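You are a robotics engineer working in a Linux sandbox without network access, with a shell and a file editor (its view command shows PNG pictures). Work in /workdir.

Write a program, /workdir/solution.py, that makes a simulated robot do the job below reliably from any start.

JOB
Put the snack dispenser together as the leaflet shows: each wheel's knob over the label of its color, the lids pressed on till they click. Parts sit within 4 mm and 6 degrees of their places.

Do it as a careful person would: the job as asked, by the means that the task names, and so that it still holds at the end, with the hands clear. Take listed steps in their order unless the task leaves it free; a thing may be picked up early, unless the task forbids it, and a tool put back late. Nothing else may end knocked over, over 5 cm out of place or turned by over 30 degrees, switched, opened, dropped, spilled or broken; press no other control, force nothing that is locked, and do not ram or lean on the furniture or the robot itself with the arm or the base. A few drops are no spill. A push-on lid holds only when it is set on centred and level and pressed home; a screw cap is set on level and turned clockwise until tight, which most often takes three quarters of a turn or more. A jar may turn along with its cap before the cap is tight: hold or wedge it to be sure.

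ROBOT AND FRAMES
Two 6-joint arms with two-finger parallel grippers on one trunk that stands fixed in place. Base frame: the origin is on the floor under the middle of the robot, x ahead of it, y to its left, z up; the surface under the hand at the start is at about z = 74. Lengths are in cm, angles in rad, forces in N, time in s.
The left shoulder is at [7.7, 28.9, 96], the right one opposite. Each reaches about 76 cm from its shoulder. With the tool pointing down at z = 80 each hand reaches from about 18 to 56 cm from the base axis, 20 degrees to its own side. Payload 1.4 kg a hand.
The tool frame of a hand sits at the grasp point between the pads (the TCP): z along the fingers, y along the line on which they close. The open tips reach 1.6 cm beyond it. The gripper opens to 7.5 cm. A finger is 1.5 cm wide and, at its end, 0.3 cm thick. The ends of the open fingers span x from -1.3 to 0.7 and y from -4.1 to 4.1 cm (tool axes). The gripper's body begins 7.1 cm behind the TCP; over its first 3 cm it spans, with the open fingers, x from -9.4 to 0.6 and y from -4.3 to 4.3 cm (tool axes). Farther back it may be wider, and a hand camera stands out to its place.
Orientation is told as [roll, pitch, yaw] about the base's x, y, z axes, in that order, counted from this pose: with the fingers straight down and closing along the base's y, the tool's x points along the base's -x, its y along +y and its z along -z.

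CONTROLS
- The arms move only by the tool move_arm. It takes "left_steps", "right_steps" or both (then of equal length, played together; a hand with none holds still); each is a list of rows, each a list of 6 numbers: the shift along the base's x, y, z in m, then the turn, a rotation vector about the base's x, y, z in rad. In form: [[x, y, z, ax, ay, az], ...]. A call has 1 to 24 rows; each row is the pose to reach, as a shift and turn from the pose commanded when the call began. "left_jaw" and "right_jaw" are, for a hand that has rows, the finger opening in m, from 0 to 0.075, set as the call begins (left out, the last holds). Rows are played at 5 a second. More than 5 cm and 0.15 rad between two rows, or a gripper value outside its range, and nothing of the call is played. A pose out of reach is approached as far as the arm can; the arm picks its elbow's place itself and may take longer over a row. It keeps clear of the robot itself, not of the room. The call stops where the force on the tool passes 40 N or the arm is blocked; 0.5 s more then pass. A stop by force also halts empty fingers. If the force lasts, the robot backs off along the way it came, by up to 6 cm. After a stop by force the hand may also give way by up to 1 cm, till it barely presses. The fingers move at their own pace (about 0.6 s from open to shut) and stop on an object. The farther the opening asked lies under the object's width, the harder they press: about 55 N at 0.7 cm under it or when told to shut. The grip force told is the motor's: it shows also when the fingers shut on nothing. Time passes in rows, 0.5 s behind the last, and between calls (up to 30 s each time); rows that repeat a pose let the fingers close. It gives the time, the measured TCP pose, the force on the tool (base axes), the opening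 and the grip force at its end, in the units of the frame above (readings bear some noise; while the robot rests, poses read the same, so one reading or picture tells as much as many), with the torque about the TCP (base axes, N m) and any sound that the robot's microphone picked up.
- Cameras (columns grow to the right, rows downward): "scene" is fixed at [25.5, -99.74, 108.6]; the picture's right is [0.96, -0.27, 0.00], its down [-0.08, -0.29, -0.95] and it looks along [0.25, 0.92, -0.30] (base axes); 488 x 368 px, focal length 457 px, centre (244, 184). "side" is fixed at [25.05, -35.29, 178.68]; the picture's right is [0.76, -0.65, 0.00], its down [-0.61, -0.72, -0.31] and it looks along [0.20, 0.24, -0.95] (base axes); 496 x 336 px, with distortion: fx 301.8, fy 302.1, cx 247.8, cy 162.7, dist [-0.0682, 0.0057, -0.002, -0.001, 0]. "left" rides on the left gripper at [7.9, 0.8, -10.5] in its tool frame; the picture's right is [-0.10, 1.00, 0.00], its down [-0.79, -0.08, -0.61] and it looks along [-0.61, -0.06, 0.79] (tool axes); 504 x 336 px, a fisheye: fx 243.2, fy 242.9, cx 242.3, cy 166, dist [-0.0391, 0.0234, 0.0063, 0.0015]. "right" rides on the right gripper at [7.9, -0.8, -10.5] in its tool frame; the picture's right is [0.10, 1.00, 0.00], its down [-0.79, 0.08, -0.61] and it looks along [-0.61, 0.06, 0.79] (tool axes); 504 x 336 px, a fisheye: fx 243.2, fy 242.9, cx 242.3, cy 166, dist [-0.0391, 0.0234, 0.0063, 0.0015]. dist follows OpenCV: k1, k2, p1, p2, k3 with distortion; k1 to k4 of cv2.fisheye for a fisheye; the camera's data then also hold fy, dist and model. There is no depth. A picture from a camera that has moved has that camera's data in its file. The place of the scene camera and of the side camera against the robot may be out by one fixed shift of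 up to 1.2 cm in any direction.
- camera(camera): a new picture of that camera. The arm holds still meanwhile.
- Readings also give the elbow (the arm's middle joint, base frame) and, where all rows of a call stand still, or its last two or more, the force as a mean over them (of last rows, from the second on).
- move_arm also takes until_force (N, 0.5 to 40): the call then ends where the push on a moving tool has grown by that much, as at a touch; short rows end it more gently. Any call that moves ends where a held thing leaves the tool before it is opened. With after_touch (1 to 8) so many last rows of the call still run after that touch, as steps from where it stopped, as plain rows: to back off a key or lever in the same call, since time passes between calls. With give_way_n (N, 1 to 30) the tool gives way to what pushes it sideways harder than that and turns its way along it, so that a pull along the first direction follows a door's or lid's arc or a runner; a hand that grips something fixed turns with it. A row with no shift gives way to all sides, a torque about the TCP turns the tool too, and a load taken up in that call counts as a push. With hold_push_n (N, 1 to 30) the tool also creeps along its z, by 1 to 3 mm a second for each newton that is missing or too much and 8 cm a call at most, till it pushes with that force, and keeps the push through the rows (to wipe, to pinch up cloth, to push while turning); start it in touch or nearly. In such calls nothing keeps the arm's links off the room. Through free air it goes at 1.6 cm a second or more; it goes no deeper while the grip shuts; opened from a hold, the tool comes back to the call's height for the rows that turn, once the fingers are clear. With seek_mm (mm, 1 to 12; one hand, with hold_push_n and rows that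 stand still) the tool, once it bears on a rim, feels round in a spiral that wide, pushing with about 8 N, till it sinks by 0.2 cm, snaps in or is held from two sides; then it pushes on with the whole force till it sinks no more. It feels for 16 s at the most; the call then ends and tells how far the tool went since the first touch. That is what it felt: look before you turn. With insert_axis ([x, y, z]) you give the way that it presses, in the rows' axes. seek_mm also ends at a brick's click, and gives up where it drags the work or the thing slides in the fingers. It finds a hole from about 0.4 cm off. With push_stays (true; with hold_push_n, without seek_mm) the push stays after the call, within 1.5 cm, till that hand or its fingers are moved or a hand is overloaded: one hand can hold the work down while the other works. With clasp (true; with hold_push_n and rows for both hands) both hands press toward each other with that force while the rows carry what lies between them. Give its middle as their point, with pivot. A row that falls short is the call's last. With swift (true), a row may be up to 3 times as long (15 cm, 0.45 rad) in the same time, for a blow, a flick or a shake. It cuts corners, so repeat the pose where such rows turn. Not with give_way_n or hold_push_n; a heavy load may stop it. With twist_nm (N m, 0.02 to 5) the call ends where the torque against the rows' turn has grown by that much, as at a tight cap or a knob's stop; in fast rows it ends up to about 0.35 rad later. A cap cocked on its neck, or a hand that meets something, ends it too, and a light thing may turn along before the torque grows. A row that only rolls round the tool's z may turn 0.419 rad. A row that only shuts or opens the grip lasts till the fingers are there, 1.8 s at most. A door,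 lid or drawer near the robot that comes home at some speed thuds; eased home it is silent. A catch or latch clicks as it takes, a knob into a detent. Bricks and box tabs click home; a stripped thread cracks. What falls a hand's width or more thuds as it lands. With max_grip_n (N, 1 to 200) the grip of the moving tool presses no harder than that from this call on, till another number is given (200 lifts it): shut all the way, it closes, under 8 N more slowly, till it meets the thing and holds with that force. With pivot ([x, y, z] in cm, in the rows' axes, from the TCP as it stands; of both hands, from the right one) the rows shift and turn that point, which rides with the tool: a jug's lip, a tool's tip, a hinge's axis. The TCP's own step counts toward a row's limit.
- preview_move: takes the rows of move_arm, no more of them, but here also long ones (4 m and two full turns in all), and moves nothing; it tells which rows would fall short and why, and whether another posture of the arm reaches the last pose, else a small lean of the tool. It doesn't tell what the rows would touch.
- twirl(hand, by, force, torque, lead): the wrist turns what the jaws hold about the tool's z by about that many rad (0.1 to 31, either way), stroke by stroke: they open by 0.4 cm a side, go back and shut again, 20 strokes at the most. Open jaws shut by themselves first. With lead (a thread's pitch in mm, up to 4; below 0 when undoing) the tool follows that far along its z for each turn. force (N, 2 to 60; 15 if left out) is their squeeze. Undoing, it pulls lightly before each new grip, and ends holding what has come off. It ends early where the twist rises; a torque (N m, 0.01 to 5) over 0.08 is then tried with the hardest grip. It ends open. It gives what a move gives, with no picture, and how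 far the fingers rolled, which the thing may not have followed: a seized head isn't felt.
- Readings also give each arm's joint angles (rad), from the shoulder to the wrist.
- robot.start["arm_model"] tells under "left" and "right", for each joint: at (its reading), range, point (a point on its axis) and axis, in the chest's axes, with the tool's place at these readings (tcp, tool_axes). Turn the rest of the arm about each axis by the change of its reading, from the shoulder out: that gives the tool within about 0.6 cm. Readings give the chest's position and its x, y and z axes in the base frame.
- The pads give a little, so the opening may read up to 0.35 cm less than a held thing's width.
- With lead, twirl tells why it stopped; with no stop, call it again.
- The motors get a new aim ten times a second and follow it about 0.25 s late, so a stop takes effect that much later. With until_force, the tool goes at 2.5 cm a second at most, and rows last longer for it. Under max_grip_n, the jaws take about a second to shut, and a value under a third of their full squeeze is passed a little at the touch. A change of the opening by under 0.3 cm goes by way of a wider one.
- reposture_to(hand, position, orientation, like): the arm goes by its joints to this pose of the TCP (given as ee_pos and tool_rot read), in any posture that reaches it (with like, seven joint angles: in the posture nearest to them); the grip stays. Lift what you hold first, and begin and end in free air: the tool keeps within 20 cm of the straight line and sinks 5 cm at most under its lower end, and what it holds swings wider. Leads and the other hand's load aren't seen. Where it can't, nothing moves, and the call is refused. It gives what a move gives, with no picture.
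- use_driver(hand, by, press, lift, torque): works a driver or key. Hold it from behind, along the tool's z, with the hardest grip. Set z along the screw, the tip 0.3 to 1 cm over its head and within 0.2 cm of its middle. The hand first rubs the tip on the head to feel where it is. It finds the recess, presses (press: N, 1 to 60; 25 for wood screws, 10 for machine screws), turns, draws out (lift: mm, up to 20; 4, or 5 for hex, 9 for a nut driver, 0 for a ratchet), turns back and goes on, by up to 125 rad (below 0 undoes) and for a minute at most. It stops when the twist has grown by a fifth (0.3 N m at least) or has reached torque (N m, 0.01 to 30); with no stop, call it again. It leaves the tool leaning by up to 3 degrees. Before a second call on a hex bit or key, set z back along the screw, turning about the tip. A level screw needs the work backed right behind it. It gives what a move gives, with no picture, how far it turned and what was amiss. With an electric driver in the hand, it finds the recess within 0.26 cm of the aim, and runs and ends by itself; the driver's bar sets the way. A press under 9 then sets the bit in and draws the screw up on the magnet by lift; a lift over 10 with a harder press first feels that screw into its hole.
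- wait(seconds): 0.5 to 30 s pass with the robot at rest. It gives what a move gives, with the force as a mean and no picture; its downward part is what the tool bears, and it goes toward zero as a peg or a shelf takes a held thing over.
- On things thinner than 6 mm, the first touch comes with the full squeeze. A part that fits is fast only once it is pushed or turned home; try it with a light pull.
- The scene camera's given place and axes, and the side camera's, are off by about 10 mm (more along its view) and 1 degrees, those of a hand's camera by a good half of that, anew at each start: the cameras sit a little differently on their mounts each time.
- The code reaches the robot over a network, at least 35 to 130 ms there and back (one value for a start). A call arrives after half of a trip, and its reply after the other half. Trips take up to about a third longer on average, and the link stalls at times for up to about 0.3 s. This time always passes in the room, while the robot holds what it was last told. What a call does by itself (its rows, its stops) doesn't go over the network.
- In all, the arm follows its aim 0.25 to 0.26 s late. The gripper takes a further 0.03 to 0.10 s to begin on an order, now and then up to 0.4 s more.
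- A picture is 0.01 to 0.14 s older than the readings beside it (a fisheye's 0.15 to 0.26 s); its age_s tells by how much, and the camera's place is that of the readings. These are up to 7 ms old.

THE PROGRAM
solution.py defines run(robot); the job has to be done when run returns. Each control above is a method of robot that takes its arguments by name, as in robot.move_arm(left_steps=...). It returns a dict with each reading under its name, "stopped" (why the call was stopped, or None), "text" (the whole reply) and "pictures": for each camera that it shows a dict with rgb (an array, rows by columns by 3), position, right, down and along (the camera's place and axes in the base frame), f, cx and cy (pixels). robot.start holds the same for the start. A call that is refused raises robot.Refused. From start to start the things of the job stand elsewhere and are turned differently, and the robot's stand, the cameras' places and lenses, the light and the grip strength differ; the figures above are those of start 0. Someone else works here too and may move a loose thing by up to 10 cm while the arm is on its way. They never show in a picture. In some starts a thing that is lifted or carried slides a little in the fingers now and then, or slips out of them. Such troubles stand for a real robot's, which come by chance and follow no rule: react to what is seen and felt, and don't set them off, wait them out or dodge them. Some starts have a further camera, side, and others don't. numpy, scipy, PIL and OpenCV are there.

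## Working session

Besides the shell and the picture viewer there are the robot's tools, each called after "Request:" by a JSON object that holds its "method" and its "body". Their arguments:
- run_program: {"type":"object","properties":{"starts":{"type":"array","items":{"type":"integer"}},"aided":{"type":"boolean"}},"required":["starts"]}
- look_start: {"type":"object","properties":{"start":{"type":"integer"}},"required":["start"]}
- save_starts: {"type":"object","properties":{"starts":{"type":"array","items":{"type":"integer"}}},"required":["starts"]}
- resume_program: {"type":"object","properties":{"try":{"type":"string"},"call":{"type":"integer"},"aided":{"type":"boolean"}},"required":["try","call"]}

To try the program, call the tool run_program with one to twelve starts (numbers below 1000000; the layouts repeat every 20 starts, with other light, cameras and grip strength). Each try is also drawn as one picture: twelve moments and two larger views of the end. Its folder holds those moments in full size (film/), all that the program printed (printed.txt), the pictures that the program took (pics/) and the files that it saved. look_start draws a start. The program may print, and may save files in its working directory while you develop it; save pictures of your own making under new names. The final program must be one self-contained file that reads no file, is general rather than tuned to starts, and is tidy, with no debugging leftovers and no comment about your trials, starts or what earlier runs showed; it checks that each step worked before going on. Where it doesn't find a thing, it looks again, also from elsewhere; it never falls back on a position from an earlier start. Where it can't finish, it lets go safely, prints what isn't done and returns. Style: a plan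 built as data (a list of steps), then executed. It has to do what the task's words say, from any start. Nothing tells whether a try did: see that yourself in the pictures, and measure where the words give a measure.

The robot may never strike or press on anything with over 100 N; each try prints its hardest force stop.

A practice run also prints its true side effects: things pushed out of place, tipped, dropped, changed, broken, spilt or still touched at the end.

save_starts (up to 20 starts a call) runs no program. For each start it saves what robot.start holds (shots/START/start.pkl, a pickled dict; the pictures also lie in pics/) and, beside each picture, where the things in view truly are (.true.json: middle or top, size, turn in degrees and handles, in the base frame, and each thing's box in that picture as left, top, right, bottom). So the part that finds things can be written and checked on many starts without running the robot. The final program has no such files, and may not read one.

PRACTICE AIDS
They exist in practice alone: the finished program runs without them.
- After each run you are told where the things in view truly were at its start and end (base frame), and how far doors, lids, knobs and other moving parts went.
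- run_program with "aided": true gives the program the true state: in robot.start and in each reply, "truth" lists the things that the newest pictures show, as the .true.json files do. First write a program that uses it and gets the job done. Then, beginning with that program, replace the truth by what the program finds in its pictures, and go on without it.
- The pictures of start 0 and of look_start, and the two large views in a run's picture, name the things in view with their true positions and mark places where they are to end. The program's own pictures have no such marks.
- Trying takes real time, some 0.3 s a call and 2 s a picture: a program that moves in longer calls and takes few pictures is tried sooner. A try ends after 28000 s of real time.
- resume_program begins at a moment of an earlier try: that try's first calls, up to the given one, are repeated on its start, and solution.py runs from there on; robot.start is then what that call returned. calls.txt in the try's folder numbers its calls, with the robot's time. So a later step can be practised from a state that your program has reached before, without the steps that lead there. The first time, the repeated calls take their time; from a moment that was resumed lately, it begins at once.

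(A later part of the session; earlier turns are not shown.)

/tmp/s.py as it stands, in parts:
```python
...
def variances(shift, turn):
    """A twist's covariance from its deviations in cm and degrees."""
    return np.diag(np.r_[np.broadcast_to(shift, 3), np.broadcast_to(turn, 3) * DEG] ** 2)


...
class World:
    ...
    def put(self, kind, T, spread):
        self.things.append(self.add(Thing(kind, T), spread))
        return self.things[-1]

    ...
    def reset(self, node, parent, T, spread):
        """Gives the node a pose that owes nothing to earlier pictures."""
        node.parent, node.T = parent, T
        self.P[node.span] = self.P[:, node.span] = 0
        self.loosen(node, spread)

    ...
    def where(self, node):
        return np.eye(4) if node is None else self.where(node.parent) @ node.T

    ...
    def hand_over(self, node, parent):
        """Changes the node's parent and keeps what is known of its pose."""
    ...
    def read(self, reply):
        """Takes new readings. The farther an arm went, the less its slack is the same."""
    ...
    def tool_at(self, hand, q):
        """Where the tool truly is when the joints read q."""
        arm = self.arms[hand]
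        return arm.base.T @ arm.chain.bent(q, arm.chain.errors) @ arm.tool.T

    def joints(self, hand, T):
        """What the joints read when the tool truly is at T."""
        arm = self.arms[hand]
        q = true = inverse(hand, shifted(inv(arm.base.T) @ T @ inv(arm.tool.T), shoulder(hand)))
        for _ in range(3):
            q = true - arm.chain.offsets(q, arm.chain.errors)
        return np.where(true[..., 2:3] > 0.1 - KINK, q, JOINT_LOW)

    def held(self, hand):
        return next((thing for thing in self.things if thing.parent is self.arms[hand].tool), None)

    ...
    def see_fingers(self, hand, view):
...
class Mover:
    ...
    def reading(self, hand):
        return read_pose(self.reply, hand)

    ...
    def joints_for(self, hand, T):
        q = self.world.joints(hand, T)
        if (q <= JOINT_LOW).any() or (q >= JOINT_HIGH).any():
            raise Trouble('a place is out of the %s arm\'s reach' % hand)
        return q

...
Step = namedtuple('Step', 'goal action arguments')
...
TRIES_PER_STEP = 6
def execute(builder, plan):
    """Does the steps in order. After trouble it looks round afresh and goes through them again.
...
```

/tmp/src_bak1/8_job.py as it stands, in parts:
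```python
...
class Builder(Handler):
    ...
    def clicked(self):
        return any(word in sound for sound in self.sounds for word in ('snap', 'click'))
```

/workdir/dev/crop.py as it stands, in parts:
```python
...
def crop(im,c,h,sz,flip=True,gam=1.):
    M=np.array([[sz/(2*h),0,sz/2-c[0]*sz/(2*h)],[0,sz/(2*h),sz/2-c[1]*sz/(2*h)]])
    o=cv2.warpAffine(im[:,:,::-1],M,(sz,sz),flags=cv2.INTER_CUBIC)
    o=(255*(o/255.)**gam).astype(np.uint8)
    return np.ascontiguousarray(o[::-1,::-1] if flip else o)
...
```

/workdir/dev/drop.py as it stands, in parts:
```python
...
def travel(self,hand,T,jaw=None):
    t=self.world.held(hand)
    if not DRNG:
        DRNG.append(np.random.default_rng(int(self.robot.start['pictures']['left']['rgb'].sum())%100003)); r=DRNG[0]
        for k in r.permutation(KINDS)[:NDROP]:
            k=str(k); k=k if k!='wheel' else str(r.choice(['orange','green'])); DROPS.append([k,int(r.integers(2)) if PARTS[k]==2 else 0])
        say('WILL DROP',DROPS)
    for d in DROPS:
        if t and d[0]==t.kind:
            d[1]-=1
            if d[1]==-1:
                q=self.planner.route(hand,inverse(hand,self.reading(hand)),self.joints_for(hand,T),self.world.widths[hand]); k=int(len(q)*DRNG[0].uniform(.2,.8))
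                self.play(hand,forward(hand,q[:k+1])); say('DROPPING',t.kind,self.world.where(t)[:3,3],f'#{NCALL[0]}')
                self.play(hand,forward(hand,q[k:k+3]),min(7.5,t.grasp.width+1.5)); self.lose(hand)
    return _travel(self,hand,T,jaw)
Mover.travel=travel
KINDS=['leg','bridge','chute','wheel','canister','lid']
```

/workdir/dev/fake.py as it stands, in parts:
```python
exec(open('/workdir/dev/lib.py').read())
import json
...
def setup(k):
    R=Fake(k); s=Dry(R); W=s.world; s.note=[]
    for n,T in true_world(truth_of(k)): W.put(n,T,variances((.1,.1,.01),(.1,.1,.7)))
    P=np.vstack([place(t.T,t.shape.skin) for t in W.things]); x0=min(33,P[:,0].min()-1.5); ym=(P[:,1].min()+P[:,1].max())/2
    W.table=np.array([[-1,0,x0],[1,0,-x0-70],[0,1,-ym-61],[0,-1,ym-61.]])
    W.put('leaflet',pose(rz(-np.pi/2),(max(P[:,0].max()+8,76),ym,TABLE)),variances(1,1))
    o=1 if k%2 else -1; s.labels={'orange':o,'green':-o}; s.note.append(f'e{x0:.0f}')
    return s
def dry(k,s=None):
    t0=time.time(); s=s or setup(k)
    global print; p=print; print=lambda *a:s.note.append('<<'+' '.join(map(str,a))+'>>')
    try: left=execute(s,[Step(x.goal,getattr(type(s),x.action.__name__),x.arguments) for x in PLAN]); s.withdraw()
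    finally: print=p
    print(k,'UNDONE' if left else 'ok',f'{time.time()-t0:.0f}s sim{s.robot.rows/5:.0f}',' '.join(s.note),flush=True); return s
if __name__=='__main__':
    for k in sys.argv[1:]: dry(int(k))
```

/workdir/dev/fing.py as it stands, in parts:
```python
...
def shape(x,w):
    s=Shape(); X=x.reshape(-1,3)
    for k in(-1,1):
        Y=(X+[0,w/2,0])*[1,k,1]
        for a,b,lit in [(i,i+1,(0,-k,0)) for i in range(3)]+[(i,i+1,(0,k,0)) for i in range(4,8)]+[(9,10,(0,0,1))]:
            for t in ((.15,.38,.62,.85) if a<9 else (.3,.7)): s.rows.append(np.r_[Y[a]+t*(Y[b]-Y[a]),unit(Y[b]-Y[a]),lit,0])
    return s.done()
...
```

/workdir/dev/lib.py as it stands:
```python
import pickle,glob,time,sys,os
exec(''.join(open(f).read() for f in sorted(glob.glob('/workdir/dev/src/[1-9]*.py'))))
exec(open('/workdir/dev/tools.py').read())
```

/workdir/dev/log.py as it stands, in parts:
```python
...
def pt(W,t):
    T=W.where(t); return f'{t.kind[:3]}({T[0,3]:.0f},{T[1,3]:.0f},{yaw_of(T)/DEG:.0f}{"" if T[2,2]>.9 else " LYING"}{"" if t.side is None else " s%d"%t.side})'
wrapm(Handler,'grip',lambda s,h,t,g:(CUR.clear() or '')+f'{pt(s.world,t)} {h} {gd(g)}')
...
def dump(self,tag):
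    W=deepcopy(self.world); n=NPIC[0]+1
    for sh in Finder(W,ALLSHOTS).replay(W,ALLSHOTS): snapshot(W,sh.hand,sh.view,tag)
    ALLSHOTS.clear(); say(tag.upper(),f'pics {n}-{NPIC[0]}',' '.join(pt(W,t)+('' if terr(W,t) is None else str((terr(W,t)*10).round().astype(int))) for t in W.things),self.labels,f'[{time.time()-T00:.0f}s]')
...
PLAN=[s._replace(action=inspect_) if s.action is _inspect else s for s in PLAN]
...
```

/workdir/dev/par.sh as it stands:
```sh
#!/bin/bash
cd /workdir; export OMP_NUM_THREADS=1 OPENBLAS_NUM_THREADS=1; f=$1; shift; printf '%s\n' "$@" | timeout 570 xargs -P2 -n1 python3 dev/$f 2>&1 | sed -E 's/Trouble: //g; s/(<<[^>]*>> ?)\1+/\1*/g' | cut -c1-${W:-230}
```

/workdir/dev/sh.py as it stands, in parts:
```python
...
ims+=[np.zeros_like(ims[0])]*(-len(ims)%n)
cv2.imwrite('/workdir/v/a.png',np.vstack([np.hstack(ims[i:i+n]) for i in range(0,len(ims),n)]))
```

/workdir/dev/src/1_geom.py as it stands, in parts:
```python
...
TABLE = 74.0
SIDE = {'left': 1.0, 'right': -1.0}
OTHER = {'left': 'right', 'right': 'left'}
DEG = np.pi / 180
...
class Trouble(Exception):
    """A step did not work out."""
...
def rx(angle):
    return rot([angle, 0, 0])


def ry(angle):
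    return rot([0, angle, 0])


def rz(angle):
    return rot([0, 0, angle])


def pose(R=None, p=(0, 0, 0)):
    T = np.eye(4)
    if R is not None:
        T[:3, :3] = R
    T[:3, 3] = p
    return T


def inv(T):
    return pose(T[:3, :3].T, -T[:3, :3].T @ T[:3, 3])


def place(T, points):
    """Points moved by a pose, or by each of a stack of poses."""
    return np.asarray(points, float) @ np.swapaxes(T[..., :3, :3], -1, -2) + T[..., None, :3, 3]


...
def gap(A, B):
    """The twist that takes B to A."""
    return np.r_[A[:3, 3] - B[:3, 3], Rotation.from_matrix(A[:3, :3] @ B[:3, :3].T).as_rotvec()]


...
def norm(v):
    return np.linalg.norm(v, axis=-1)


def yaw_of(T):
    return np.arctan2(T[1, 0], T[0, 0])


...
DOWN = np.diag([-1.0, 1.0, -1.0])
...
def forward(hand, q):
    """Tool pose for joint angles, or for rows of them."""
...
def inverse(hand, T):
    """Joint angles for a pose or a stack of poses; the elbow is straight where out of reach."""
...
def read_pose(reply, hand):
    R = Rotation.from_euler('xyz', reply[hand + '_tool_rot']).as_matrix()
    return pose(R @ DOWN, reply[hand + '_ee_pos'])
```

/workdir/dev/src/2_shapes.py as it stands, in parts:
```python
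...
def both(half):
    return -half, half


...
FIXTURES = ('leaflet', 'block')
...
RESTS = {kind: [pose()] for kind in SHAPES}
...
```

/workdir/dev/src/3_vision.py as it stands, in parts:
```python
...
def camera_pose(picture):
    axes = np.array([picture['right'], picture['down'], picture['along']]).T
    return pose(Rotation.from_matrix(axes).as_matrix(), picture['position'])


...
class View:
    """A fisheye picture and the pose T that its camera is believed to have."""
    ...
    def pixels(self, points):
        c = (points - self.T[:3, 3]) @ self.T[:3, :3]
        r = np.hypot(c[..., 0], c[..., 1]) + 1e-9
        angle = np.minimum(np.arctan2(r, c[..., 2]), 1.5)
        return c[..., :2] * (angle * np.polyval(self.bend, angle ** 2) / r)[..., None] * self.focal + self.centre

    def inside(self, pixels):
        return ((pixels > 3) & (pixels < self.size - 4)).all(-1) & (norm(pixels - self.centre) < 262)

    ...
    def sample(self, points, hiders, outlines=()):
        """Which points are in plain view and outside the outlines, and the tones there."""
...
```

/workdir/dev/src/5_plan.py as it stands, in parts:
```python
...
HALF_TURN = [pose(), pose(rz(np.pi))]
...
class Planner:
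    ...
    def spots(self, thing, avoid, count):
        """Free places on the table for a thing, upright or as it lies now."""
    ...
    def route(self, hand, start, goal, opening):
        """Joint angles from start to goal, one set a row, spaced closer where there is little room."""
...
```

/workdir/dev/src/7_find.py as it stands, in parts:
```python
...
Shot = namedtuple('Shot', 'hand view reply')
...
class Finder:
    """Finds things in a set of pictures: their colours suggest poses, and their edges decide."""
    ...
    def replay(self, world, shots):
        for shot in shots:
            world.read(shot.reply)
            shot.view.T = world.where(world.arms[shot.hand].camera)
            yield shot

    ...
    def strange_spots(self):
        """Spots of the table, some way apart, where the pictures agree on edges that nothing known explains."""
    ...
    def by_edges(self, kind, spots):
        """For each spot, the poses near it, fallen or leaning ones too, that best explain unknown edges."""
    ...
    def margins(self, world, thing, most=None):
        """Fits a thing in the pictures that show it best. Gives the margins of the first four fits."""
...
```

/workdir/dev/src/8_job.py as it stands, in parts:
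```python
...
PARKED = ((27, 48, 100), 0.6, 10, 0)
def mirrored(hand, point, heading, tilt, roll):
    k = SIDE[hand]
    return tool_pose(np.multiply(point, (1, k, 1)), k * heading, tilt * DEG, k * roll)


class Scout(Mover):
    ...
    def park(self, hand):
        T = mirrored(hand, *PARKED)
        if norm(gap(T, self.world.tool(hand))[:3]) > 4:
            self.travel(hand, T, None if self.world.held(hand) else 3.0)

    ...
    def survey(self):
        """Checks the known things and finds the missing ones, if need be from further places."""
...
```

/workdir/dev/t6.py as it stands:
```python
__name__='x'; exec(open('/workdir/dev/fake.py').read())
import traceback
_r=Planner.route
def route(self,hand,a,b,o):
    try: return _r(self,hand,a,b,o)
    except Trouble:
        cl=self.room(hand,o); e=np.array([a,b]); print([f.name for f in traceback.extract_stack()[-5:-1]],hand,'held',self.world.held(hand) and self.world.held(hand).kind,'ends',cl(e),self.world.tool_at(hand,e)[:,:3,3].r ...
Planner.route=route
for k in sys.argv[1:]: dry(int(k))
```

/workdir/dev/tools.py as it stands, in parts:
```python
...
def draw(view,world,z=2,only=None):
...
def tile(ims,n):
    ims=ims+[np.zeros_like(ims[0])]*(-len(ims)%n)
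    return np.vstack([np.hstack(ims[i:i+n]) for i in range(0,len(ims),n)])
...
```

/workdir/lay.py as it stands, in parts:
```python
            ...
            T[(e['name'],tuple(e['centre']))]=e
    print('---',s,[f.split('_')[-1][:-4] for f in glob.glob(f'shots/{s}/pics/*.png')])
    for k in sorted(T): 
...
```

```bash
cd /workdir/dev; cat > rp.py <<'E'
exec(open('/workdir/dev/lib.py').read())
import json,re
class Stub:
    class Refused(Exception): pass
def recorded(run):
    """camera call number -> (hand, file stem)"""
    d=glob.glob(f'/workdir/runs/{run}')[0]
    calls=[int(l.split()[0]) for l in open(d+'/calls.txt') if l.split()[-1]=='camera' or ' camera' in l]
    fs=sorted([f for f in glob.glob(d+'/pics/*.png') if not f.split('/')[-1].startswith('000_')],key=lambda f:int(f.split('/')[-1].split('_')[0]))
    assert len(fs)==len(calls),(len(fs),len(calls))
    return list(zip(calls,fs))
def pic(f):
    p=json.load(open(f[:-4]+'.json')); p['rgb']=cv2.imread(f)[:,:,::-1].copy(); return p
class Replay(Builder):
    def __init__(s,run):
        r=Stub(); r.start=pickle.load(open(f'/workdir/shots/{run.split("start")[1]}/start.pkl','rb')); super().__init__(r); s.rec=recorded(run)
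        s.mount={h:inv(read_pose(r.start,h))@camera_pose(r.start['pictures'][h]) for h in SIDE}; s.queue=[]
    def load(s,after,n):
        out=[]; W=s.world
        for c,f in [x for x in s.rec if x[0]>after][:n]:
            h='left' if 'left' in f.split('/')[-1] else 'right'; p=pic(f); r={}
            for hand,T in ((h,camera_pose(p)@inv(s.mount[h])),(OTHER[h],forward(OTHER[h],W.joints(OTHER[h],mirrored(OTHER[h],*PARKED))))):
                r[hand+'_ee_pos']=T[:3,3]; r[hand+'_tool_rot']=Rotation.from_matrix(T[:3,:3]@DOWN).as_euler('xyz'); r[hand+'_width']=3.0
            s.reply=r; W.read(r); v=View(p); W.see_fingers(h,v); out.append(Shot(h,v,r))
        return out
    def shots(s,*a):
        if not s.queue: raise Trouble('no more shots')
        s.last=s.load(*s.queue.pop(0)); return s.last
def pt(W,t):
    T=W.where(t); return f'{t.kind[:3]}({T[0,3]:.1f},{T[1,3]:.1f},{T[2,3]:.1f} '+(f'{yaw_of(T)/DEG:.0f}' if T[2,2]>.98 else f'z{T[:3,2].round(2)}')+f'{"" if t.side is None else " s%d"%t.side})'
def overlay(W,shots,only=None,n=2,z=2,crop=None,out='/workdir/v/a.png'):
    ims=[]
    for sh in Finder(W,shots).replay(W,shots):
        if crop is None: ims.append(draw(sh.view,W,z,only))
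        else:
            im=draw(sh.view,W,z,only)[::-1,::-1]; c=sh.view.pixels(np.array(crop[:3],float))*z; r=crop[3]*z
            if not sh.view.inside(c/z): continue
            ims.append(cv2.getRectSubPix(np.ascontiguousarray(im),(2*r,2*r),tuple(map(float,c)))[::-1,::-1])
    cv2.imwrite(out,tile(ims,n))
E
cat > r1.py <<'E'
exec(open('/workdir/dev/rp.py').read())
CASES={'a':('025_start206',155,16,(57,-11)),'b':('025_start301',206,16,(51,-8)),'c':('025_start303',177,16,(46,-10)),'d':('025_start302',206,16,(38,-6))}
for k in sys.argv[1:]:
    run,after,n,at=CASES[k]; s=Replay(run); s.queue=[(0,12)]; s.survey(); W=s.world
    print(' '.join(pt(W,t) for t in W.things)); labels=s.labels
    W.things=[t for t in W.things if t.kind in FIXTURES]; s.queue=[(after,n)]
    try: s.survey()
    except Trouble as e: print(e)
    print(' '.join(pt(W,t) for t in W.things)); W.lost=[np.r_[at,TABLE]]
    for sh in s.last: sh.view.__dict__.pop('edge_maps',None); sh.view.__dict__.pop('tones',None)
    pickle.dump((W,s.last,labels),open(f'/tmp/case_{k}.pkl','wb'))
E
export OMP_NUM_THREADS=1; (python3 r1.py a b > /tmp/o1 2>&1 & python3 r1.py c d > /tmp/o2 2>&1; wait); cat /tmp/o1 /tmp/o2 | cut -c1-420
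```

```text
foo(58.8,-7.6,74.0 155) lea(88.1,-8.7,74.0 -90) blo(45.1,-30.0,74.0 -97) leg(44.7,-33.5,74.4 -98) bri(38.5,-6.5,74.0 -91) chu(43.9,25.0,74.0 -127) chu(40.7,35.3,74.0 -130) gre(49.4,17.3,75.9 86) can(69.1,14.3,74.0 -160) can(57.1,30.7,74.0 -120) lid(56.6,-29.1,74.0 38) lid(55.0,-46.6,74.0 -86) leg(45.5,-26.5,74.4 -96) ora(72.8,30.0,75.6 -171)
no more shots
lea(88.1,-8.7,74.0 -90) blo(45.1,-30.0,74.0 -97) foo(47.0,-6.1,74.0 165) bri(44.0,45.4,74.0 -26) chu(44.0,25.1,74.0 53) chu(40.8,35.3,74.0 -130) gre(49.5,17.3,75.9 87) can(69.2,14.3,74.0 20) can(57.1,30.7,74.0 60) lid(56.6,-29.1,74.0 39) lid(55.0,-46.7,74.0 94) leg(45.5,-26.5,74.4 -97) ora(72.8,30.1,75.6 -170)
foo(52.3,-14.4,74.0 -87) lea(85.1,-18.2,74.0 -93) blo(42.5,-38.2,74.0 -88) leg(42.3,-34.7,74.4 -88) bri(35.0,-15.6,74.0 -78) chu(50.7,9.1,74.0 176) chu(55.8,23.2,74.0 -125) ora(40.6,11.1,75.6 -101) gre(59.9,4.6,75.9 36) can(64.8,-9.7,74.0 -99) can(42.8,24.3,74.0 169) lid(53.1,-36.3,74.0 145) lid(33.2,-41.1,74.0 70) leg(42.6,-41.7,74.4 -87)
no more shots
lea(85.1,-18.2,74.0 -93) blo(42.8,-38.2,74.0 -87) foo(41.1,-2.3,74.0 -76) leg(42.6,-34.7,74.4 -88) bri(49.8,-49.8,74.0 29) chu(55.8,23.2,74.0 55) chu(50.8,9.1,74.0 176) ora(37.0,33.9,75.6 -145) gre(59.9,4.7,75.9 37) can(65.0,-9.6,74.0 81) can(42.8,24.3,74.0 -11) lid(61.6,-35.0,74.0 -30) lid(33.5,-41.1,74.0 -110)
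foo(53.6,3.4,74.0 -99) lea(75.6,-4.9,74.0 -86) blo(49.3,-22.3,74.0 -62) leg(50.9,-25.3,74.4 -63) bri(28.2,-9.5,74.0 70) chu(43.0,36.6,74.0 -7) chu(23.7,33.6,74.0 -158) gre(35.1,19.0,75.9 175) can(51.0,26.4,74.0 -179) can(61.7,39.5,74.0 -19) lid(37.6,-40.8,74.0 74) lid(31.6,-29.1,74.0 -5) leg(47.7,-19.1,74.4 -61) ora(39.5,45.2,75.6 132)
no more shots
lea(75.6,-4.9,74.0 -86) blo(49.4,-22.1,74.0 -62) foo(43.7,1.5,74.0 -79) bri(28.3,-9.4,74.0 70) chu(43.1,36.7,74.0 -6) chu(23.7,33.7,74.0 22) can(51.0,26.5,74.0 -179) can(61.8,39.6,74.0 162) lid(37.8,-40.7,74.0 74) lid(31.8,-29.0,74.0 -4) leg(41.6,12.1,75.6 -78 s-1) ora(39.5,45.3,75.6 132) gre(35.2,19.1,75.9 176)
foo(52.8,-9.6,74.0 -151) lea(81.2,-15.7,74.0 -95) blo(47.3,-32.9,74.0 -73) leg(46.2,-29.5,74.4 -73) leg(48.3,-36.2,74.4 -73) bri(29.2,-10.7,74.0 -96) chu(44.9,23.6,74.0 -22) chu(71.4,20.9,74.0 -1) ora(36.7,13.4,75.6 -88) gre(28.3,13.9,75.9 15) can(58.0,32.1,74.0 75) can(60.6,9.0,74.0 -36) lid(35.6,-54.2,74.0 104) lid(29.1,-30.0,74.0 -11)
no more shots
lea(81.2,-15.7,74.0 -95) blo(47.2,-32.9,74.0 -73) chu(44.9,23.6,74.0 -22) chu(71.5,20.8,74.0 179) ora(35.2,23.5,75.6 -178) gre(28.3,14.0,75.9 15) can(60.6,8.9,74.0 144) can(58.0,32.0,74.0 -105) lid(35.4,-54.1,74.0 -76) lid(29.0,-29.8,74.0 -11) bri(37.0,-5.0,74.0 -93)
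```

```bash
cd /workdir/dev; cat > r2.py <<'E'
exec(open('/workdir/dev/rp.py').read())
k,kind=sys.argv[1:3]; W,shots,labels=pickle.load(open(f'/tmp/case_{k}.pkl','rb')); F=Finder(W,shots)
t0=time.time(); spots=W.lost+F.strange_spots(); print(np.round(spots).tolist(),time.time()-t0); res=[]
for poses in F.by_edges(kind,spots[:4]):
    for T in poses:
        w=deepcopy(W); t=w.put(kind,T,F.FALLEN); p0=pt(w,t); m=F.margins(w,t,4); res.append((np.mean([0]+m),len(res),w,t)); print(p0,'->',pt(w,t),np.round(m,2))
    print(time.time()-t0)
_,_,w,t=max(res); F.margins(w,t); print(pt(w,t)); c=place(t.T,t.shape.body).mean(0)
sh=sorted(shots,key=lambda s:norm(s.view.T[:3,3]-c))[:9]
overlay(w,sh,[t],3,5,(*c,45))
E
python3 r2.py a leg
```

```text
[[57.0, -11.0, 74.0], [68.0, -67.0, 76.0], [55.0, -18.0, 76.0], [79.0, -19.0, 76.0], [81.0, -66.0, 76.0], [93.0, -66.0, 76.0]] 2.5843164920806885
leg(54.4,-15.2,76.3 z[-0.06 -0.98 -0.19]) -> leg(54.6,-14.8,76.1 z[-0.12 -0.98 -0.14]) [ 0.06  0.18 -0.06  0.17]
4.672365427017212
leg(72.3,-69.3,74.6 z[ 1.   -0.03 -0.02]) -> leg(72.3,-69.3,74.6 z[ 1.   -0.03 -0.02]) [-0.07 -0.   -0.1  -0.1 ]
leg(71.2,-69.1,74.7 z[ 1.   -0.03 -0.02]) -> leg(71.3,-69.1,74.7 z[ 1.   -0.03 -0.02]) [-0.08  0.01 -0.11 -0.1 ]
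6.374649286270142
leg(54.1,-15.3,76.6 z[ 0.01 -0.97 -0.26]) -> leg(54.2,-15.1,76.6 z[-0.03 -0.97 -0.25]) [ 0.04 -0.05  0.14  0.16]
8.035783052444458
leg(81.0,-14.1,83.0 z[ 0.01 -1.   -0.01]) -> leg(81.2,-14.0,83.1 z[ 0.01 -1.   -0.05]) [ 0.04 -0.03 -0.02  0.02]
9.627415180206299
leg(54.8,-14.9,76.0 z[-0.13 -0.98 -0.13])
```

View /workdir/v/a.png

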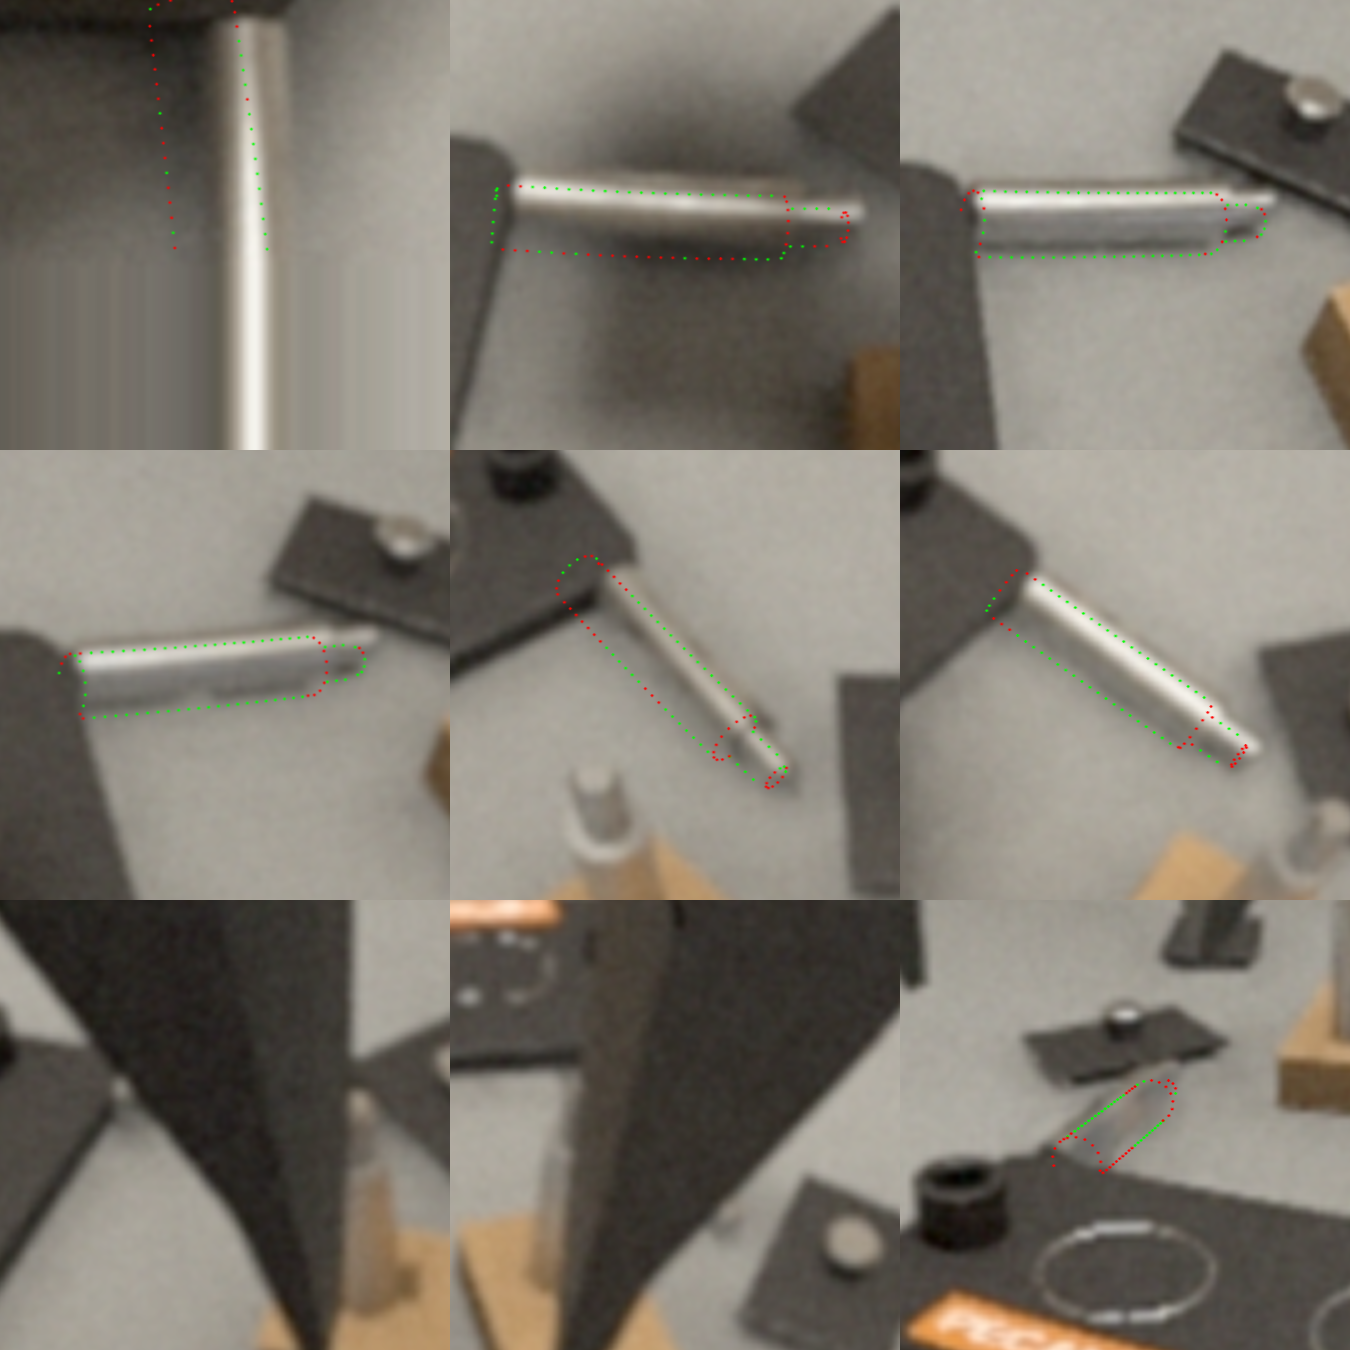

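```bash
cd /workdir/dev; cp -r src /tmp/src_bak4; cat > phys.py <<'E'
import mujoco
def _box(b,R=None):
    b=np.array(b,float)/100; c=b.mean(1); h=abs(b[:,1]-b[:,0])/2; q=''
    if R is not None: c=R@c; x,y,z,w=Rotation.from_matrix(R).as_quat(); q=f'quat="{w} {x} {y} {z}"'
    return f'<geom type="box" pos="{c[0]} {c[1]} {c[2]}" size="{h[0]} {h[1]} {h[2]}" {q}/>'
def _cyl(a,b,r): return f'<geom type="cylinder" fromto="{" ".join(str(v/100) for v in (*a,*b))}" size="{r/100}"/>'
def _walls(hx,hy,w,z): return ''.join(_box([(i*hx,i*(hx-w)),both(hy),z])+_box([both(hx),(i*hy,i*(hy-w)),z]) for i in (-1,1))
def _wheel(n): return _cyl((0,-3.67,0),(0,-2.4,0),1.31)+_cyl((0,-2.4,0),(0,3.8,0),.35)+''.join(_box([both(.08),(-1.19,2.93),(-2.1,0)],ry(np.pi*(1+2*k)/n)) for k in range(n))
GEOMS={'foot':_box([both(12.9),both(6.4),(0,1.68)])+''.join(_cyl((x,0,1.68),(x,0,3.8),1.54) for x in both(10.8)),
 'leg':_cyl((0,0,0),(0,0,8.5),.98)+_cyl((0,0,8.5),(0,0,10.5),.58),
 'bridge':''.join(_box([both(12.47),(i*1.85,i*2.8),(0,1.6)])+_box([(i*6.95,i*12.47),both(1.85),(0,1.6)]) for i in (-1,1))+_box([both(2.45),both(1.85),(0,1.6)]),
 'chute':_walls(2.2,1.8,.3,(0,2.4))+_walls(2.8,2.6,.8,(2.4,4.6))+_walls(2.8,2.6,.31,(4.6,8.8)),
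 'canister':_walls(2.45,2.23,.3,(0,1.29))+_walls(4.2,2.9,1,(1.29,1.5))+_walls(4.22,2.92,.25,(1.5,11.2)),
 'lid':_box([both(4.33),both(3.02),(.64,.97)])+_box([both(3.8),both(2.41),(0,.64)])+_cyl((0,0,.97),(0,0,2.65),1.),
 'orange':_wheel(4),'green':_wheel(6),'block':_box([both(6.5),both(2.8),(0,2.6)]),
 'leaflet':_box([both(21),both(14.85),(-.3,0)],rx(62*DEG)).replace('pos="','pos="0 -0.026 0.134" user="').replace('user="','name="')}
def simulate(W,dropped=None,T=None,vel=None,path=None,seconds=3.):
    """Lets the loose things settle; a thing may start at T; path = finger poses."""
    free=[t for t in W.things if t is dropped or t.parent is None and t.kind not in FIXTURES+('foot',) and not (t.kind=='leg' and t.T[2,2]>.99)]
    x0=W.table[0,2]; y0,y1=W.table[3,2],-W.table[2,2]
    xml='<mujoco><option timestep="0.002" cone="elliptic"/><default><geom condim="6" friction=".5 .005 .00012" solref=".008 1"/></default><worldbody>'+_box([(x0,x0+70),(y0,y1),(70,74)])+'<geom type="plane" size="3 3 .1"/>'
    def at(P): x,y,z,w=Rotation.from_matrix(P[:3,:3]).as_quat(); return f'pos="{P[0,3]/100} {P[1,3]/100} {P[2,3]/100}" quat="{w} {x} {y} {z}"'
    for t in free+[t for t in W.things if t not in free]:
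        xml+=f'<body {at(T if t is dropped else W.where(t))}>'+'<freejoint/>'*(t in free)+GEOMS[t.kind]+'</body>'
    if path is not None: xml+=f'<body mocap="true" {at(path[0])}>'+_box([(-.6,.65),both(.3),(0,1.6)])+_box([(-1.8,.65),both(.6),(-1.5,0)])+_box([(-4,.65),both(1.3),(-4,-1.5)])+'</body>'
    m=mujoco.MjModel.from_xml_string(xml+'</worldbody></mujoco>'); d=mujoco.MjData(m)
    if dropped: k=free.index(dropped); d.qvel[6*k:6*k+6]=vel
    if path is not None:
        for a,b in zip(path,path[1:]):
            for p in np.linspace(a[:3,3],b[:3,3],2+int(norm((a-b)[:3,3])*100)): d.mocap_pos[0]=p/100; mujoco.mj_step(m,d)
    mujoco.mj_step(m,d,int(seconds/.002))
    for k,t in enumerate(free):
        q=d.qpos[7*k:7*k+7]; P=pose(Rotation.from_quat(np.r_[q[4:],q[3]]).as_matrix(),q[:3]*100)
        if t.kind=='leg' and P[2,2]<.95: P=P@pose(rz(np.arctan2(-P[2,1],-P[2,0])))
        if t.kind in ('orange','green'):
            n=4 if t.kind=='orange' else 6; P=max([P@pose(ry(2*np.pi*j/n)) for j in range(n)],key=lambda U:U[2,2])
        if t.kind in ('chute','canister') and abs(P[2,2])<.8: P=min([P@u for u in HALF_TURN],key=lambda U:U[2,0]-U[2,1])
        if t.kind=='bridge' and P[2,2]<0: P=P@pose(rx(np.pi),(0,0,1.6))
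        if t is dropped or norm(gap(P,t.T))>.3: t.grasp=None; W.reset(t,None,P,variances(.1,1))
def state(W,t):
    P=t.T; zmin=place(P,t.shape.body)[:,2].mean()-TABLE
    if zmin<-5: return 'FLOOR'
    for k,r in enumerate(RESTS[t.kind]):
        if r[2,:3]@P[2,:3]>.995: return ('up','lie1','lie2')[k]+('' if abs(place(r,t.shape.body)[:,2].mean()-zmin)<.4 else f'@{zmin:.0f}')
    return ('INVERTED' if P[2,2]<-.7 else 'lean')+f'{P[2,:3].round(1)}@{zmin:.0f}'.replace(' ','_')
E
python3 - <<'E'
exec(open('/workdir/dev/lib.py').read())
print([ (k,[r[2,:3].round(2).tolist() for r in v]) for k,v in RESTS.items() if len(v)>1])
E
cat > t10.py <<'E'
__name__='x'; exec(open('/workdir/dev/fake.py').read()); exec(open('/workdir/dev/phys.py').read())
class Drop(Dry):
    def travel(s,hand,T,jaw=None):
        W=s.world; t=W.held(hand)
        if t:
            q=s.planner.route(hand,inverse(hand,s.reading(hand)),s.joints_for(hand,T),W.widths[hand]); tools=W.tool_at(hand,q)
            for _ in range(4):
                k=s.r.integers(1,len(q)); w=deepcopy(W); u=w.held(hand); v=gap(tools[k],tools[k-1])*5*[.01,.01,.01,1,1,1]*s.r.uniform(.3,1)+s.r.normal(0,[.02,.02,.02,.7,.7,.7])
                P=tools[k]@t.T; simulate(w,u,P,v); s.cases.append((w,u,hand,tools[k],P,s.labels,s.clicked.copy()))
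        super().travel(hand,T,jaw)
for a in sys.argv[1:]:
    k=int(a); s=setup(k); s.__class__=Drop; s.r=np.random.default_rng(k); s.cases=[]; s.note=[]
    execute(s,[Step(x.goal,getattr(type(s),x.action.__name__),x.arguments) for x in PLAN])
    pickle.dump(s.cases,open(f'/tmp/drops_{k}.pkl','wb'))
    for w,u,hand,tool,P,*_ in s.cases: print(k,u.kind,state(w,u),f'h{P[2,3]-74:.0f} d{norm((u.T-P)[:2,3]):.0f}')
E
time python3 t10.py 0 | tr '\n' ';'
```

```text
[('leg', [[0.0, 0.0, 1.0], [-1.0, 0.0, 0.0]]), ('chute', [[0.0, 0.0, 1.0], [-1.0, 0.0, 0.0], [-0.0, 1.0, 0.0]]), ('canister', [[0.0, 0.0, 1.0], [-1.0, 0.0, 0.0], [-0.0, 1.0, 0.0]])]Traceback (most recent call last):
  File "/workdir/dev/t10.py", line 14, in <module>
    pickle.dump(s.cases,open(f'/tmp/drops_{k}.pkl','wb'))
    ~~~~~~~~~~~^^^^^^^^^^^^^^^^^^^^^^^^^^^^^^^^^^^^^^^^^^
_pickle.PicklingError: Can't pickle <class 'x.World'>: import of module 'x' failed

real	0m49.597s
user	0m52.384s
sys	0m0.421s
```

```bash
cd /workdir/dev; sed -i "s/^if __name__=='__main__':/if sys.argv[0].endswith('fake.py'):/" fake.py; sed -i "s/^__name__='x'; //" t10.py t9.py; grep -n "__name__" t6.py; export OMP_NUM_THREADS=1; seq 0 19 | timeout 575 xargs -P2 -n1 python3 t10.py > /tmp/drops.txt 2>&1; python3 - <<'E'
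import re,collections
C=collections.defaultdict(collections.Counter)
for l in open('/tmp/drops.txt'):
    p=l.split()
    if len(p)==5: C[p[1]][re.sub(r'\[.*\]','',p[2]).split('@')[0]+'@'*('@' in p[2] and p[2][:4] not in('lean','INVE'))]+=1
    else: print(l)
for k,c in C.items(): print(k,sum(c.values()),c.most_common())
E
```

```text
1:__name__='x'; exec(open('/workdir/dev/fake.py').read())
Trouble: no free way for the right arm

bridge 132 [('lean', 67), ('up', 43), ('up@', 22)]
leg 160 [('up@', 57), ('lie1', 53), ('up', 30), ('lie1@', 14), ('lean', 5), ('FLOOR', 1)]
chute 180 [('up', 78), ('lean', 44), ('lie2', 31), ('up@', 14), ('lie1', 9), ('FLOOR', 2), ('INVERTED', 1), ('lie2@', 1)]
orange 136 [('up', 101), ('lean', 28), ('up@', 6), ('FLOOR', 1)]
green 132 [('up', 107), ('lean', 24), ('up@', 1)]
canister 204 [('up', 114), ('lie2', 31), ('lie1', 20), ('lean', 17), ('up@', 9), ('INVERTED', 8), ('FLOOR', 3), ('lie2@', 1), ('lie1@', 1)]
lid 160 [('up', 91), ('lean', 31), ('up@', 27), ('INVERTED', 11)]
```

```bash
cd /workdir/dev; sed -i "s/^__name__='x'; //" t6.py; cat > t11.py <<'E'
exec(open('/workdir/dev/fake.py').read()); exec(open('/workdir/dev/phys.py').read())
class Done(Exception): pass
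class Rec(Dry):
    def insert(s,hand,side):
        t=s.world.held(hand); super().insert(hand,side)
        if t is s.dropped: raise Done
    def set_down(s,h,T):
        t=s.world.held(h); super().set_down(h,T)
        if t is s.dropped and T[2,2]>.9 and t.kind!='leg' and QUICK: raise Done
    def shove(s,*a):
        s.path=[]; s.note.append('SHOVE'); things=list(s.world.things); super().shove(*a)
    def stroke(s,hand,thing,tools):
        s.note[-1]+=f'{thing.kind[:3]}{norm((tools[-1]-tools[0])[:3,3]):.0f}'; super().stroke(hand,thing,tools); simulate(s.world,None,path=tools,seconds=1.5); s.note[-1]+=':'+state(s.world,thing)
QUICK=True; TRIES_PER_STEP=3
def load(k,i):
    w,u,hand,tool,P,labels,clicked=pickle.load(open(f'/tmp/drops_{k}.pkl','rb'))[i]
    s=setup(k); s.__class__=Rec; W=s.world; keep=W.things; W.things=[]; new={}
    for t in w.things:
        n=new[t]=W.put(t.kind,w.where(t),variances(.1,.5)); n.side,n.home=t.side,t.home
    for t in w.things:
        if t.parent: W.hand_over(new[t],new[t.parent])
    keep,W.things=W.things,[]
    for h in SIDE: s.park(h)
    W.things=keep; s.labels,s.clicked,s.handled,s.dropped=labels,clicked,True,new[u]; s.note=[f'#{i} {u.kind} {state(w,u)} ({u.T[0,3]:.0f},{u.T[1,3]:.0f})']; return s
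if sys.argv[0].endswith('t11.py'):
  for a in sys.argv[1:]:
    k,i=map(int,a.split(':')); s=load(k,i); t0=time.time()
    try: dry(k,s)
    except Done: print(k,'OK',f'{time.time()-t0:.0f}s',' '.join(s.note),flush=True)
E
cat > pick.py <<'E'
import sys,random,collections,re
kinds,n=sys.argv[1].split(','),int(sys.argv[2]); idx=collections.Counter(); L=collections.defaultdict(list)
for l in open('/tmp/drops.txt'):
    p=l.split()
    if len(p)==5:
        if p[2][:4] not in ('FLOO','INVE'): L[p[1]].append(f'{p[0]}:{idx[p[0]]}')
        idx[p[0]]+=1
random.seed(1)
for k in kinds: print(*random.sample(L[k],n))
E
time ./par.sh t11.py $(python3 pick.py leg,bridge 30) > /tmp/r.txt; grep -c OK /tmp/r.txt; grep -v OK /tmp/r.txt; grep OK /tmp/r.txt | awk 'NF>9' | cut -c1-150
```

```text
60
15 OK 9s #5 leg lie1 (48,-11) legR30>TL legR20 legR15
0 OK 9s #4 leg lie1 (56,-6) legR30 legR30>TL legR30
2 OK 9s #7 leg lie1 (53,-20) legR30 legR30>TL legR30
10 OK 9s #6 leg lie1 (55,-11) legR30 legR30>TL legR30
17 OK 9s #2 leg lie1@3 (48,-4) legR30>TL legR30 legR30
19 OK 6s #2 bridge lean[_0.__-0.5__0.9]@2 (44,-29) fooL0>(40,-0,-29) legR30 legR20 briR32
8 OK 12s #3 bridge lean[_0.1_-0.2__1._]@2 (36,-21) fooL45>(44,-2,175) legR30 legR20 briR37
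8 OK 9s #2 bridge up (37,-29) fooL45>(44,-2,175) legR30 legR20 briR30x
18 OK 8s #2 bridge lean[-0.2__1.___0.1]@5 (39,-19) fooR30>(50,3,-111) fooL0>(43,3,-81) legR30 briL86p>T
0 OK 10s #2 bridge up (52,-45) fooR15>(46,-12,-135) fooR15>(43,-1,175) legR30 legR20 briR20
11 OK 14s #2 bridge lean[-0.2__0.1__1._]@3 (46,12) fooR15>(44,-15,9) fooR15>(42,-3,-41) chuR40>T legR30 legR30 briL20
2 OK 9s #3 bridge up (39,31) fooR15>(43,-2,170) legR30 legR20 briL40
9 OK 8s #0 bridge lean[_0.1_-0.___1._]@2 (40,-13) fooL15>(44,6,-51) fooL30>(42,4,-61) legR30 legR30 briL37
real	2m53.678s
user	5m34.292s
sys	0m6.412s
```

```bash
cd /workdir/dev; time ./par.sh t11.py $(python3 pick.py chute,orange,green 20) > /tmp/r.txt; grep -c OK /tmp/r.txt; grep -v OK /tmp/r.txt; grep OK /tmp/r.txt | awk 'NF>9' | cut -c1-150
```

```text
59
0 UNDONE 0s sim8 #35 orange lean[0._1._0.]@4 (48,6) <<no way to get at the orange wheel>> *<<no way to get at the orange wheel>>
2 OK 4s #19 chute lie2 (47,12) chuL0>TL chuL50 chuL40
11 OK 7s #7 chute up (56,-15) legR30 legR30 briL20 chuR40
13 OK 14s #23 chute lean[-0.___1.__-0.1]@3 (47,9) canL50>T chuL7>TL chuL40>T
real	1m30.964s
user	2m53.395s
sys	0m5.863s
```

```bash
cd /workdir/dev; time ./par.sh t11.py $(python3 pick.py lid,canister 24) > /tmp/r.txt; grep -c OK /tmp/r.txt; grep -v OK /tmp/r.txt; grep OK /tmp/r.txt | awk 'NF>9' | cut -c1-150
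```

```text
44
16 UNDONE 1s sim59 #34 canister lie2 (53,0) canL40 <<no way to get at the canister>> *<<no way to get at the canister>>
10 UNDONE 1s sim56 #39 canister lie1 (55,9) canL40 <<no way to get at the canister>> *<<no way to get at the canister>>
6 UNDONE 4s sim81 #40 canister lie2 (56,5) canL69p>T canR60 <<no way to get at the canister>> *<<no way to get at the canister>>
18 UNDONE 0s sim5 #43 canister lie2 (51,20) <<no way to get at the canister>> *<<no way to get at the canister>>
13 OK 15s #1 canister up (53,25) fooL15>(51,4,-45) fooR30>(43,-0,-85) legR30 legR20 briL30 chuL40 chuL20 oraL0>T oraL37 greL30>T greR37 canL50
real	1m11.374s
user	2m15.183s
sys	0m4.544s
```

```bash
cd /workdir/runs; awk '/^GRIP leg.*LYING/{f=1} /TROUBLE the leg does not go in/{print; exit} f' 025_start206/log.txt | grep -E "GRIP|SET_DOWN|INSERT|REL|TROUBLE|LOOK" | sed -E 's/(foo|bri|blo|lid|can|chu|gre|ora)[0-9]+\/[0-9]+!?(\[[^]]*\])? //g' | cut -c1-170 | head -70
```

```text
GRIP leg(56,-15,89 LYING) right z[ 0.87  0.   -0.5 ] p[-1.11 -0.    3.51] w2.0 [1242s #495]
  LOOK 157 r close_in leg68/62[ 0.4 -0.4 -0.  -0.   0.   2. ] leg55/76[ 3.6  3.6  0.9 -0.9  0.6 -3.9] 
  LOOK 158 r close_in leg74/14[ 0.   0.2 -0.  -0.   0.  -4.6] leg53/78 
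  LOOK 159 r close_in leg54/76 
  LOOK 160 r lift leg58/66[ 1.6 -1.5 -4.4  1.2  0.9  0.6] 
SET_DOWN leg right [ 43.42 -52.74] 90 [1268s #509]
  LOOK 161 r set_down leg51/67[ 0.1  0.1  0.  -1.8 -0.   1. ] 
  LOOK 162 r rest leg68/79[-0.1  2.6 -0.  -0.  -0.   0.5] 
GRIP leg(46,-26,-99) right z[-0.13  0.48 -0.87] p[0. 0. 7.] w2.0 [1287s #521]
  LOOK 163 r close_in leg67/61 leg67/45 
  LOOK 164 r close_in leg70/62[-0.1  0.1  0.   0.   0.   2.4] leg62/36 
  LOOK 165 r close_in leg69/61 leg57/22 
  LOOK 166 r lift leg58/18 leg67/65 
INSERT leg right -1 [1303s #537]
  LOOK 167 r observe leg75/65 
    REL r 20 [-0.9 -1.3 45.1 -0.3  0.2  0.2] est-true [-1.7 -1.   0.2]
  LOOK 168 l observe leg55/11! leg83/24 
    REL l -66 [-0.4 -0.9 45.6 -0.5  0.4 -0.1] est-true [-0.9 -0.4  0.7]
  LOOK 169 r observe leg72/65 
    REL r 20 [ 1.6  0.2 28.   0.1 -0.3 -0.8] est-true [-1.2 -1.2  0.1]
  LOOK 170 l observe leg53/11! leg81/25 
    REL l -67 [ 1.8  0.4 28.2  0.1 -0.3 -0.8] est-true [-0.  -0.8  0.3]
  LOOK 171 r insert leg69/42[ 0.6 -0.2  0.1  0.1  1.1 -0.1] 
    REL r 21 [-0.  -0.2 -1.   0.8 -0.9  0. ] est-true [-1.6 -0.8 -0.9]
  LOOK 172 r insert leg72/62 
  LOOK 173 l insert leg72/29 leg59/11! 
GRIP leg(43,-53,91 LYING) right z[ 0.87  0.   -0.5 ] p[-1.11 -0.    6.51] w2.0 [1342s #567]
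  LOOK 174 r close_in leg66/69 
  LOOK 175 r close_in leg62/70 
  LOOK 176 r close_in leg59/70 
  LOOK 177 r lift leg49/52[-0.4 -0.4  1.  -0.3  0.4  0. ] 
INSERT leg right 1 [1361s #585]
  LOOK 178 r observe leg64/42 leg70/52 
    REL r 99 [-4.7  8.8 40.5  1.9  0.9 -0.6] est-true [-0.7  3.3  3.3]
  LOOK 179 l observe leg67/39 leg70/48[-0.9  0.   1.  -0.3 -0.2  0.2] 
    REL l -120 [-4.2  8.3 38.9  2.1  1.1 -1.1] est-true [-1.   2.4  1.8]
  LOOK 180 r observe leg71/28 leg67/52 
    REL r 102 [ 1.3  0.  29.4  0.5 -0.4 -0.5] est-true [-0.6  1.9  2.4]
  LOOK 181 l observe leg64/39 leg69/49 
    REL l -122 [ 1.3 -0.2 28.8  0.6 -0.3 -0.6] est-true [-0.5  1.6  1.7]
  LOOK 182 r insert leg66/44[ 0.1  0.  -1.5 -0.1 -0.8  0. ] 
    REL r 103 [ 1.7 -1.7 21.2 -1.4 -1.8 -0.6] est-true [-0.1  1.2  1.1]
  LOOK 183 r observe leg82/21 leg67/44 
    REL r 99 [-0.5  1.7 20.1  1.7  1.5  0.4] est-true [-0.6  2.9  3. ]
  LOOK 184 l observe leg70/35 leg59/39 
    REL l -107 [-0.4  1.4 19.1  1.8  1.7  0.1] est-true [-0.3  2.5  2. ]
  LOOK 185 r insert leg62/45[-0.1 -0.1 -1.4 -0.  -0.8  0. ] 
    REL r 103 [ 0.8 -1.6 21.2 -1.2 -1.4 -0.3] est-true [0.2 1.8 1.2]
  LOOK 186 r observe leg80/20 leg67/45 
    REL r 101 [-0.9  2.5 21.1  1.2  1.   0.4] est-true [-1.2  3.2  2. ]
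  LOOK 187 l observe leg70/35 leg63/37 
    REL l -106 [-0.6  1.9 19.9  1.3  1.1 -0. ] est-true [-0.8  2.6  1.9]
  LOOK 188 r insert leg63/45[ 0.2 -0.  -1.3 -0.1 -0.3  0.1] 
    REL r 104 [ 0.9 -0.6 20.9 -1.5 -1.9 -0.7] est-true [0.1 2.1 0.8]
  LOOK 189 r observe leg82/20 leg67/47 
    REL r 100 [-1.   1.6 21.7  0.8  1.5  0.6] est-true [-1.1  3.6  2.7]
  LOOK 190 l observe leg65/35 leg61/34 
    REL l -106 [-0.7  1.2 21.   0.9  1.5  0.3] est-true [-0.8  3.2  2. ]
  LOOK 191 r insert leg58/46[ 0.4 -0.  -1.1 -0.2 -0.6  0.1] 
    REL r 104 [ 1.2 -1.7 22.  -1.5 -1.8 -0.7] est-true [0.2 2.  2. ]
TROUBLE the leg does not go in ['execute', 'fit_all', 'fit', 'g', 'insert'] #659
```

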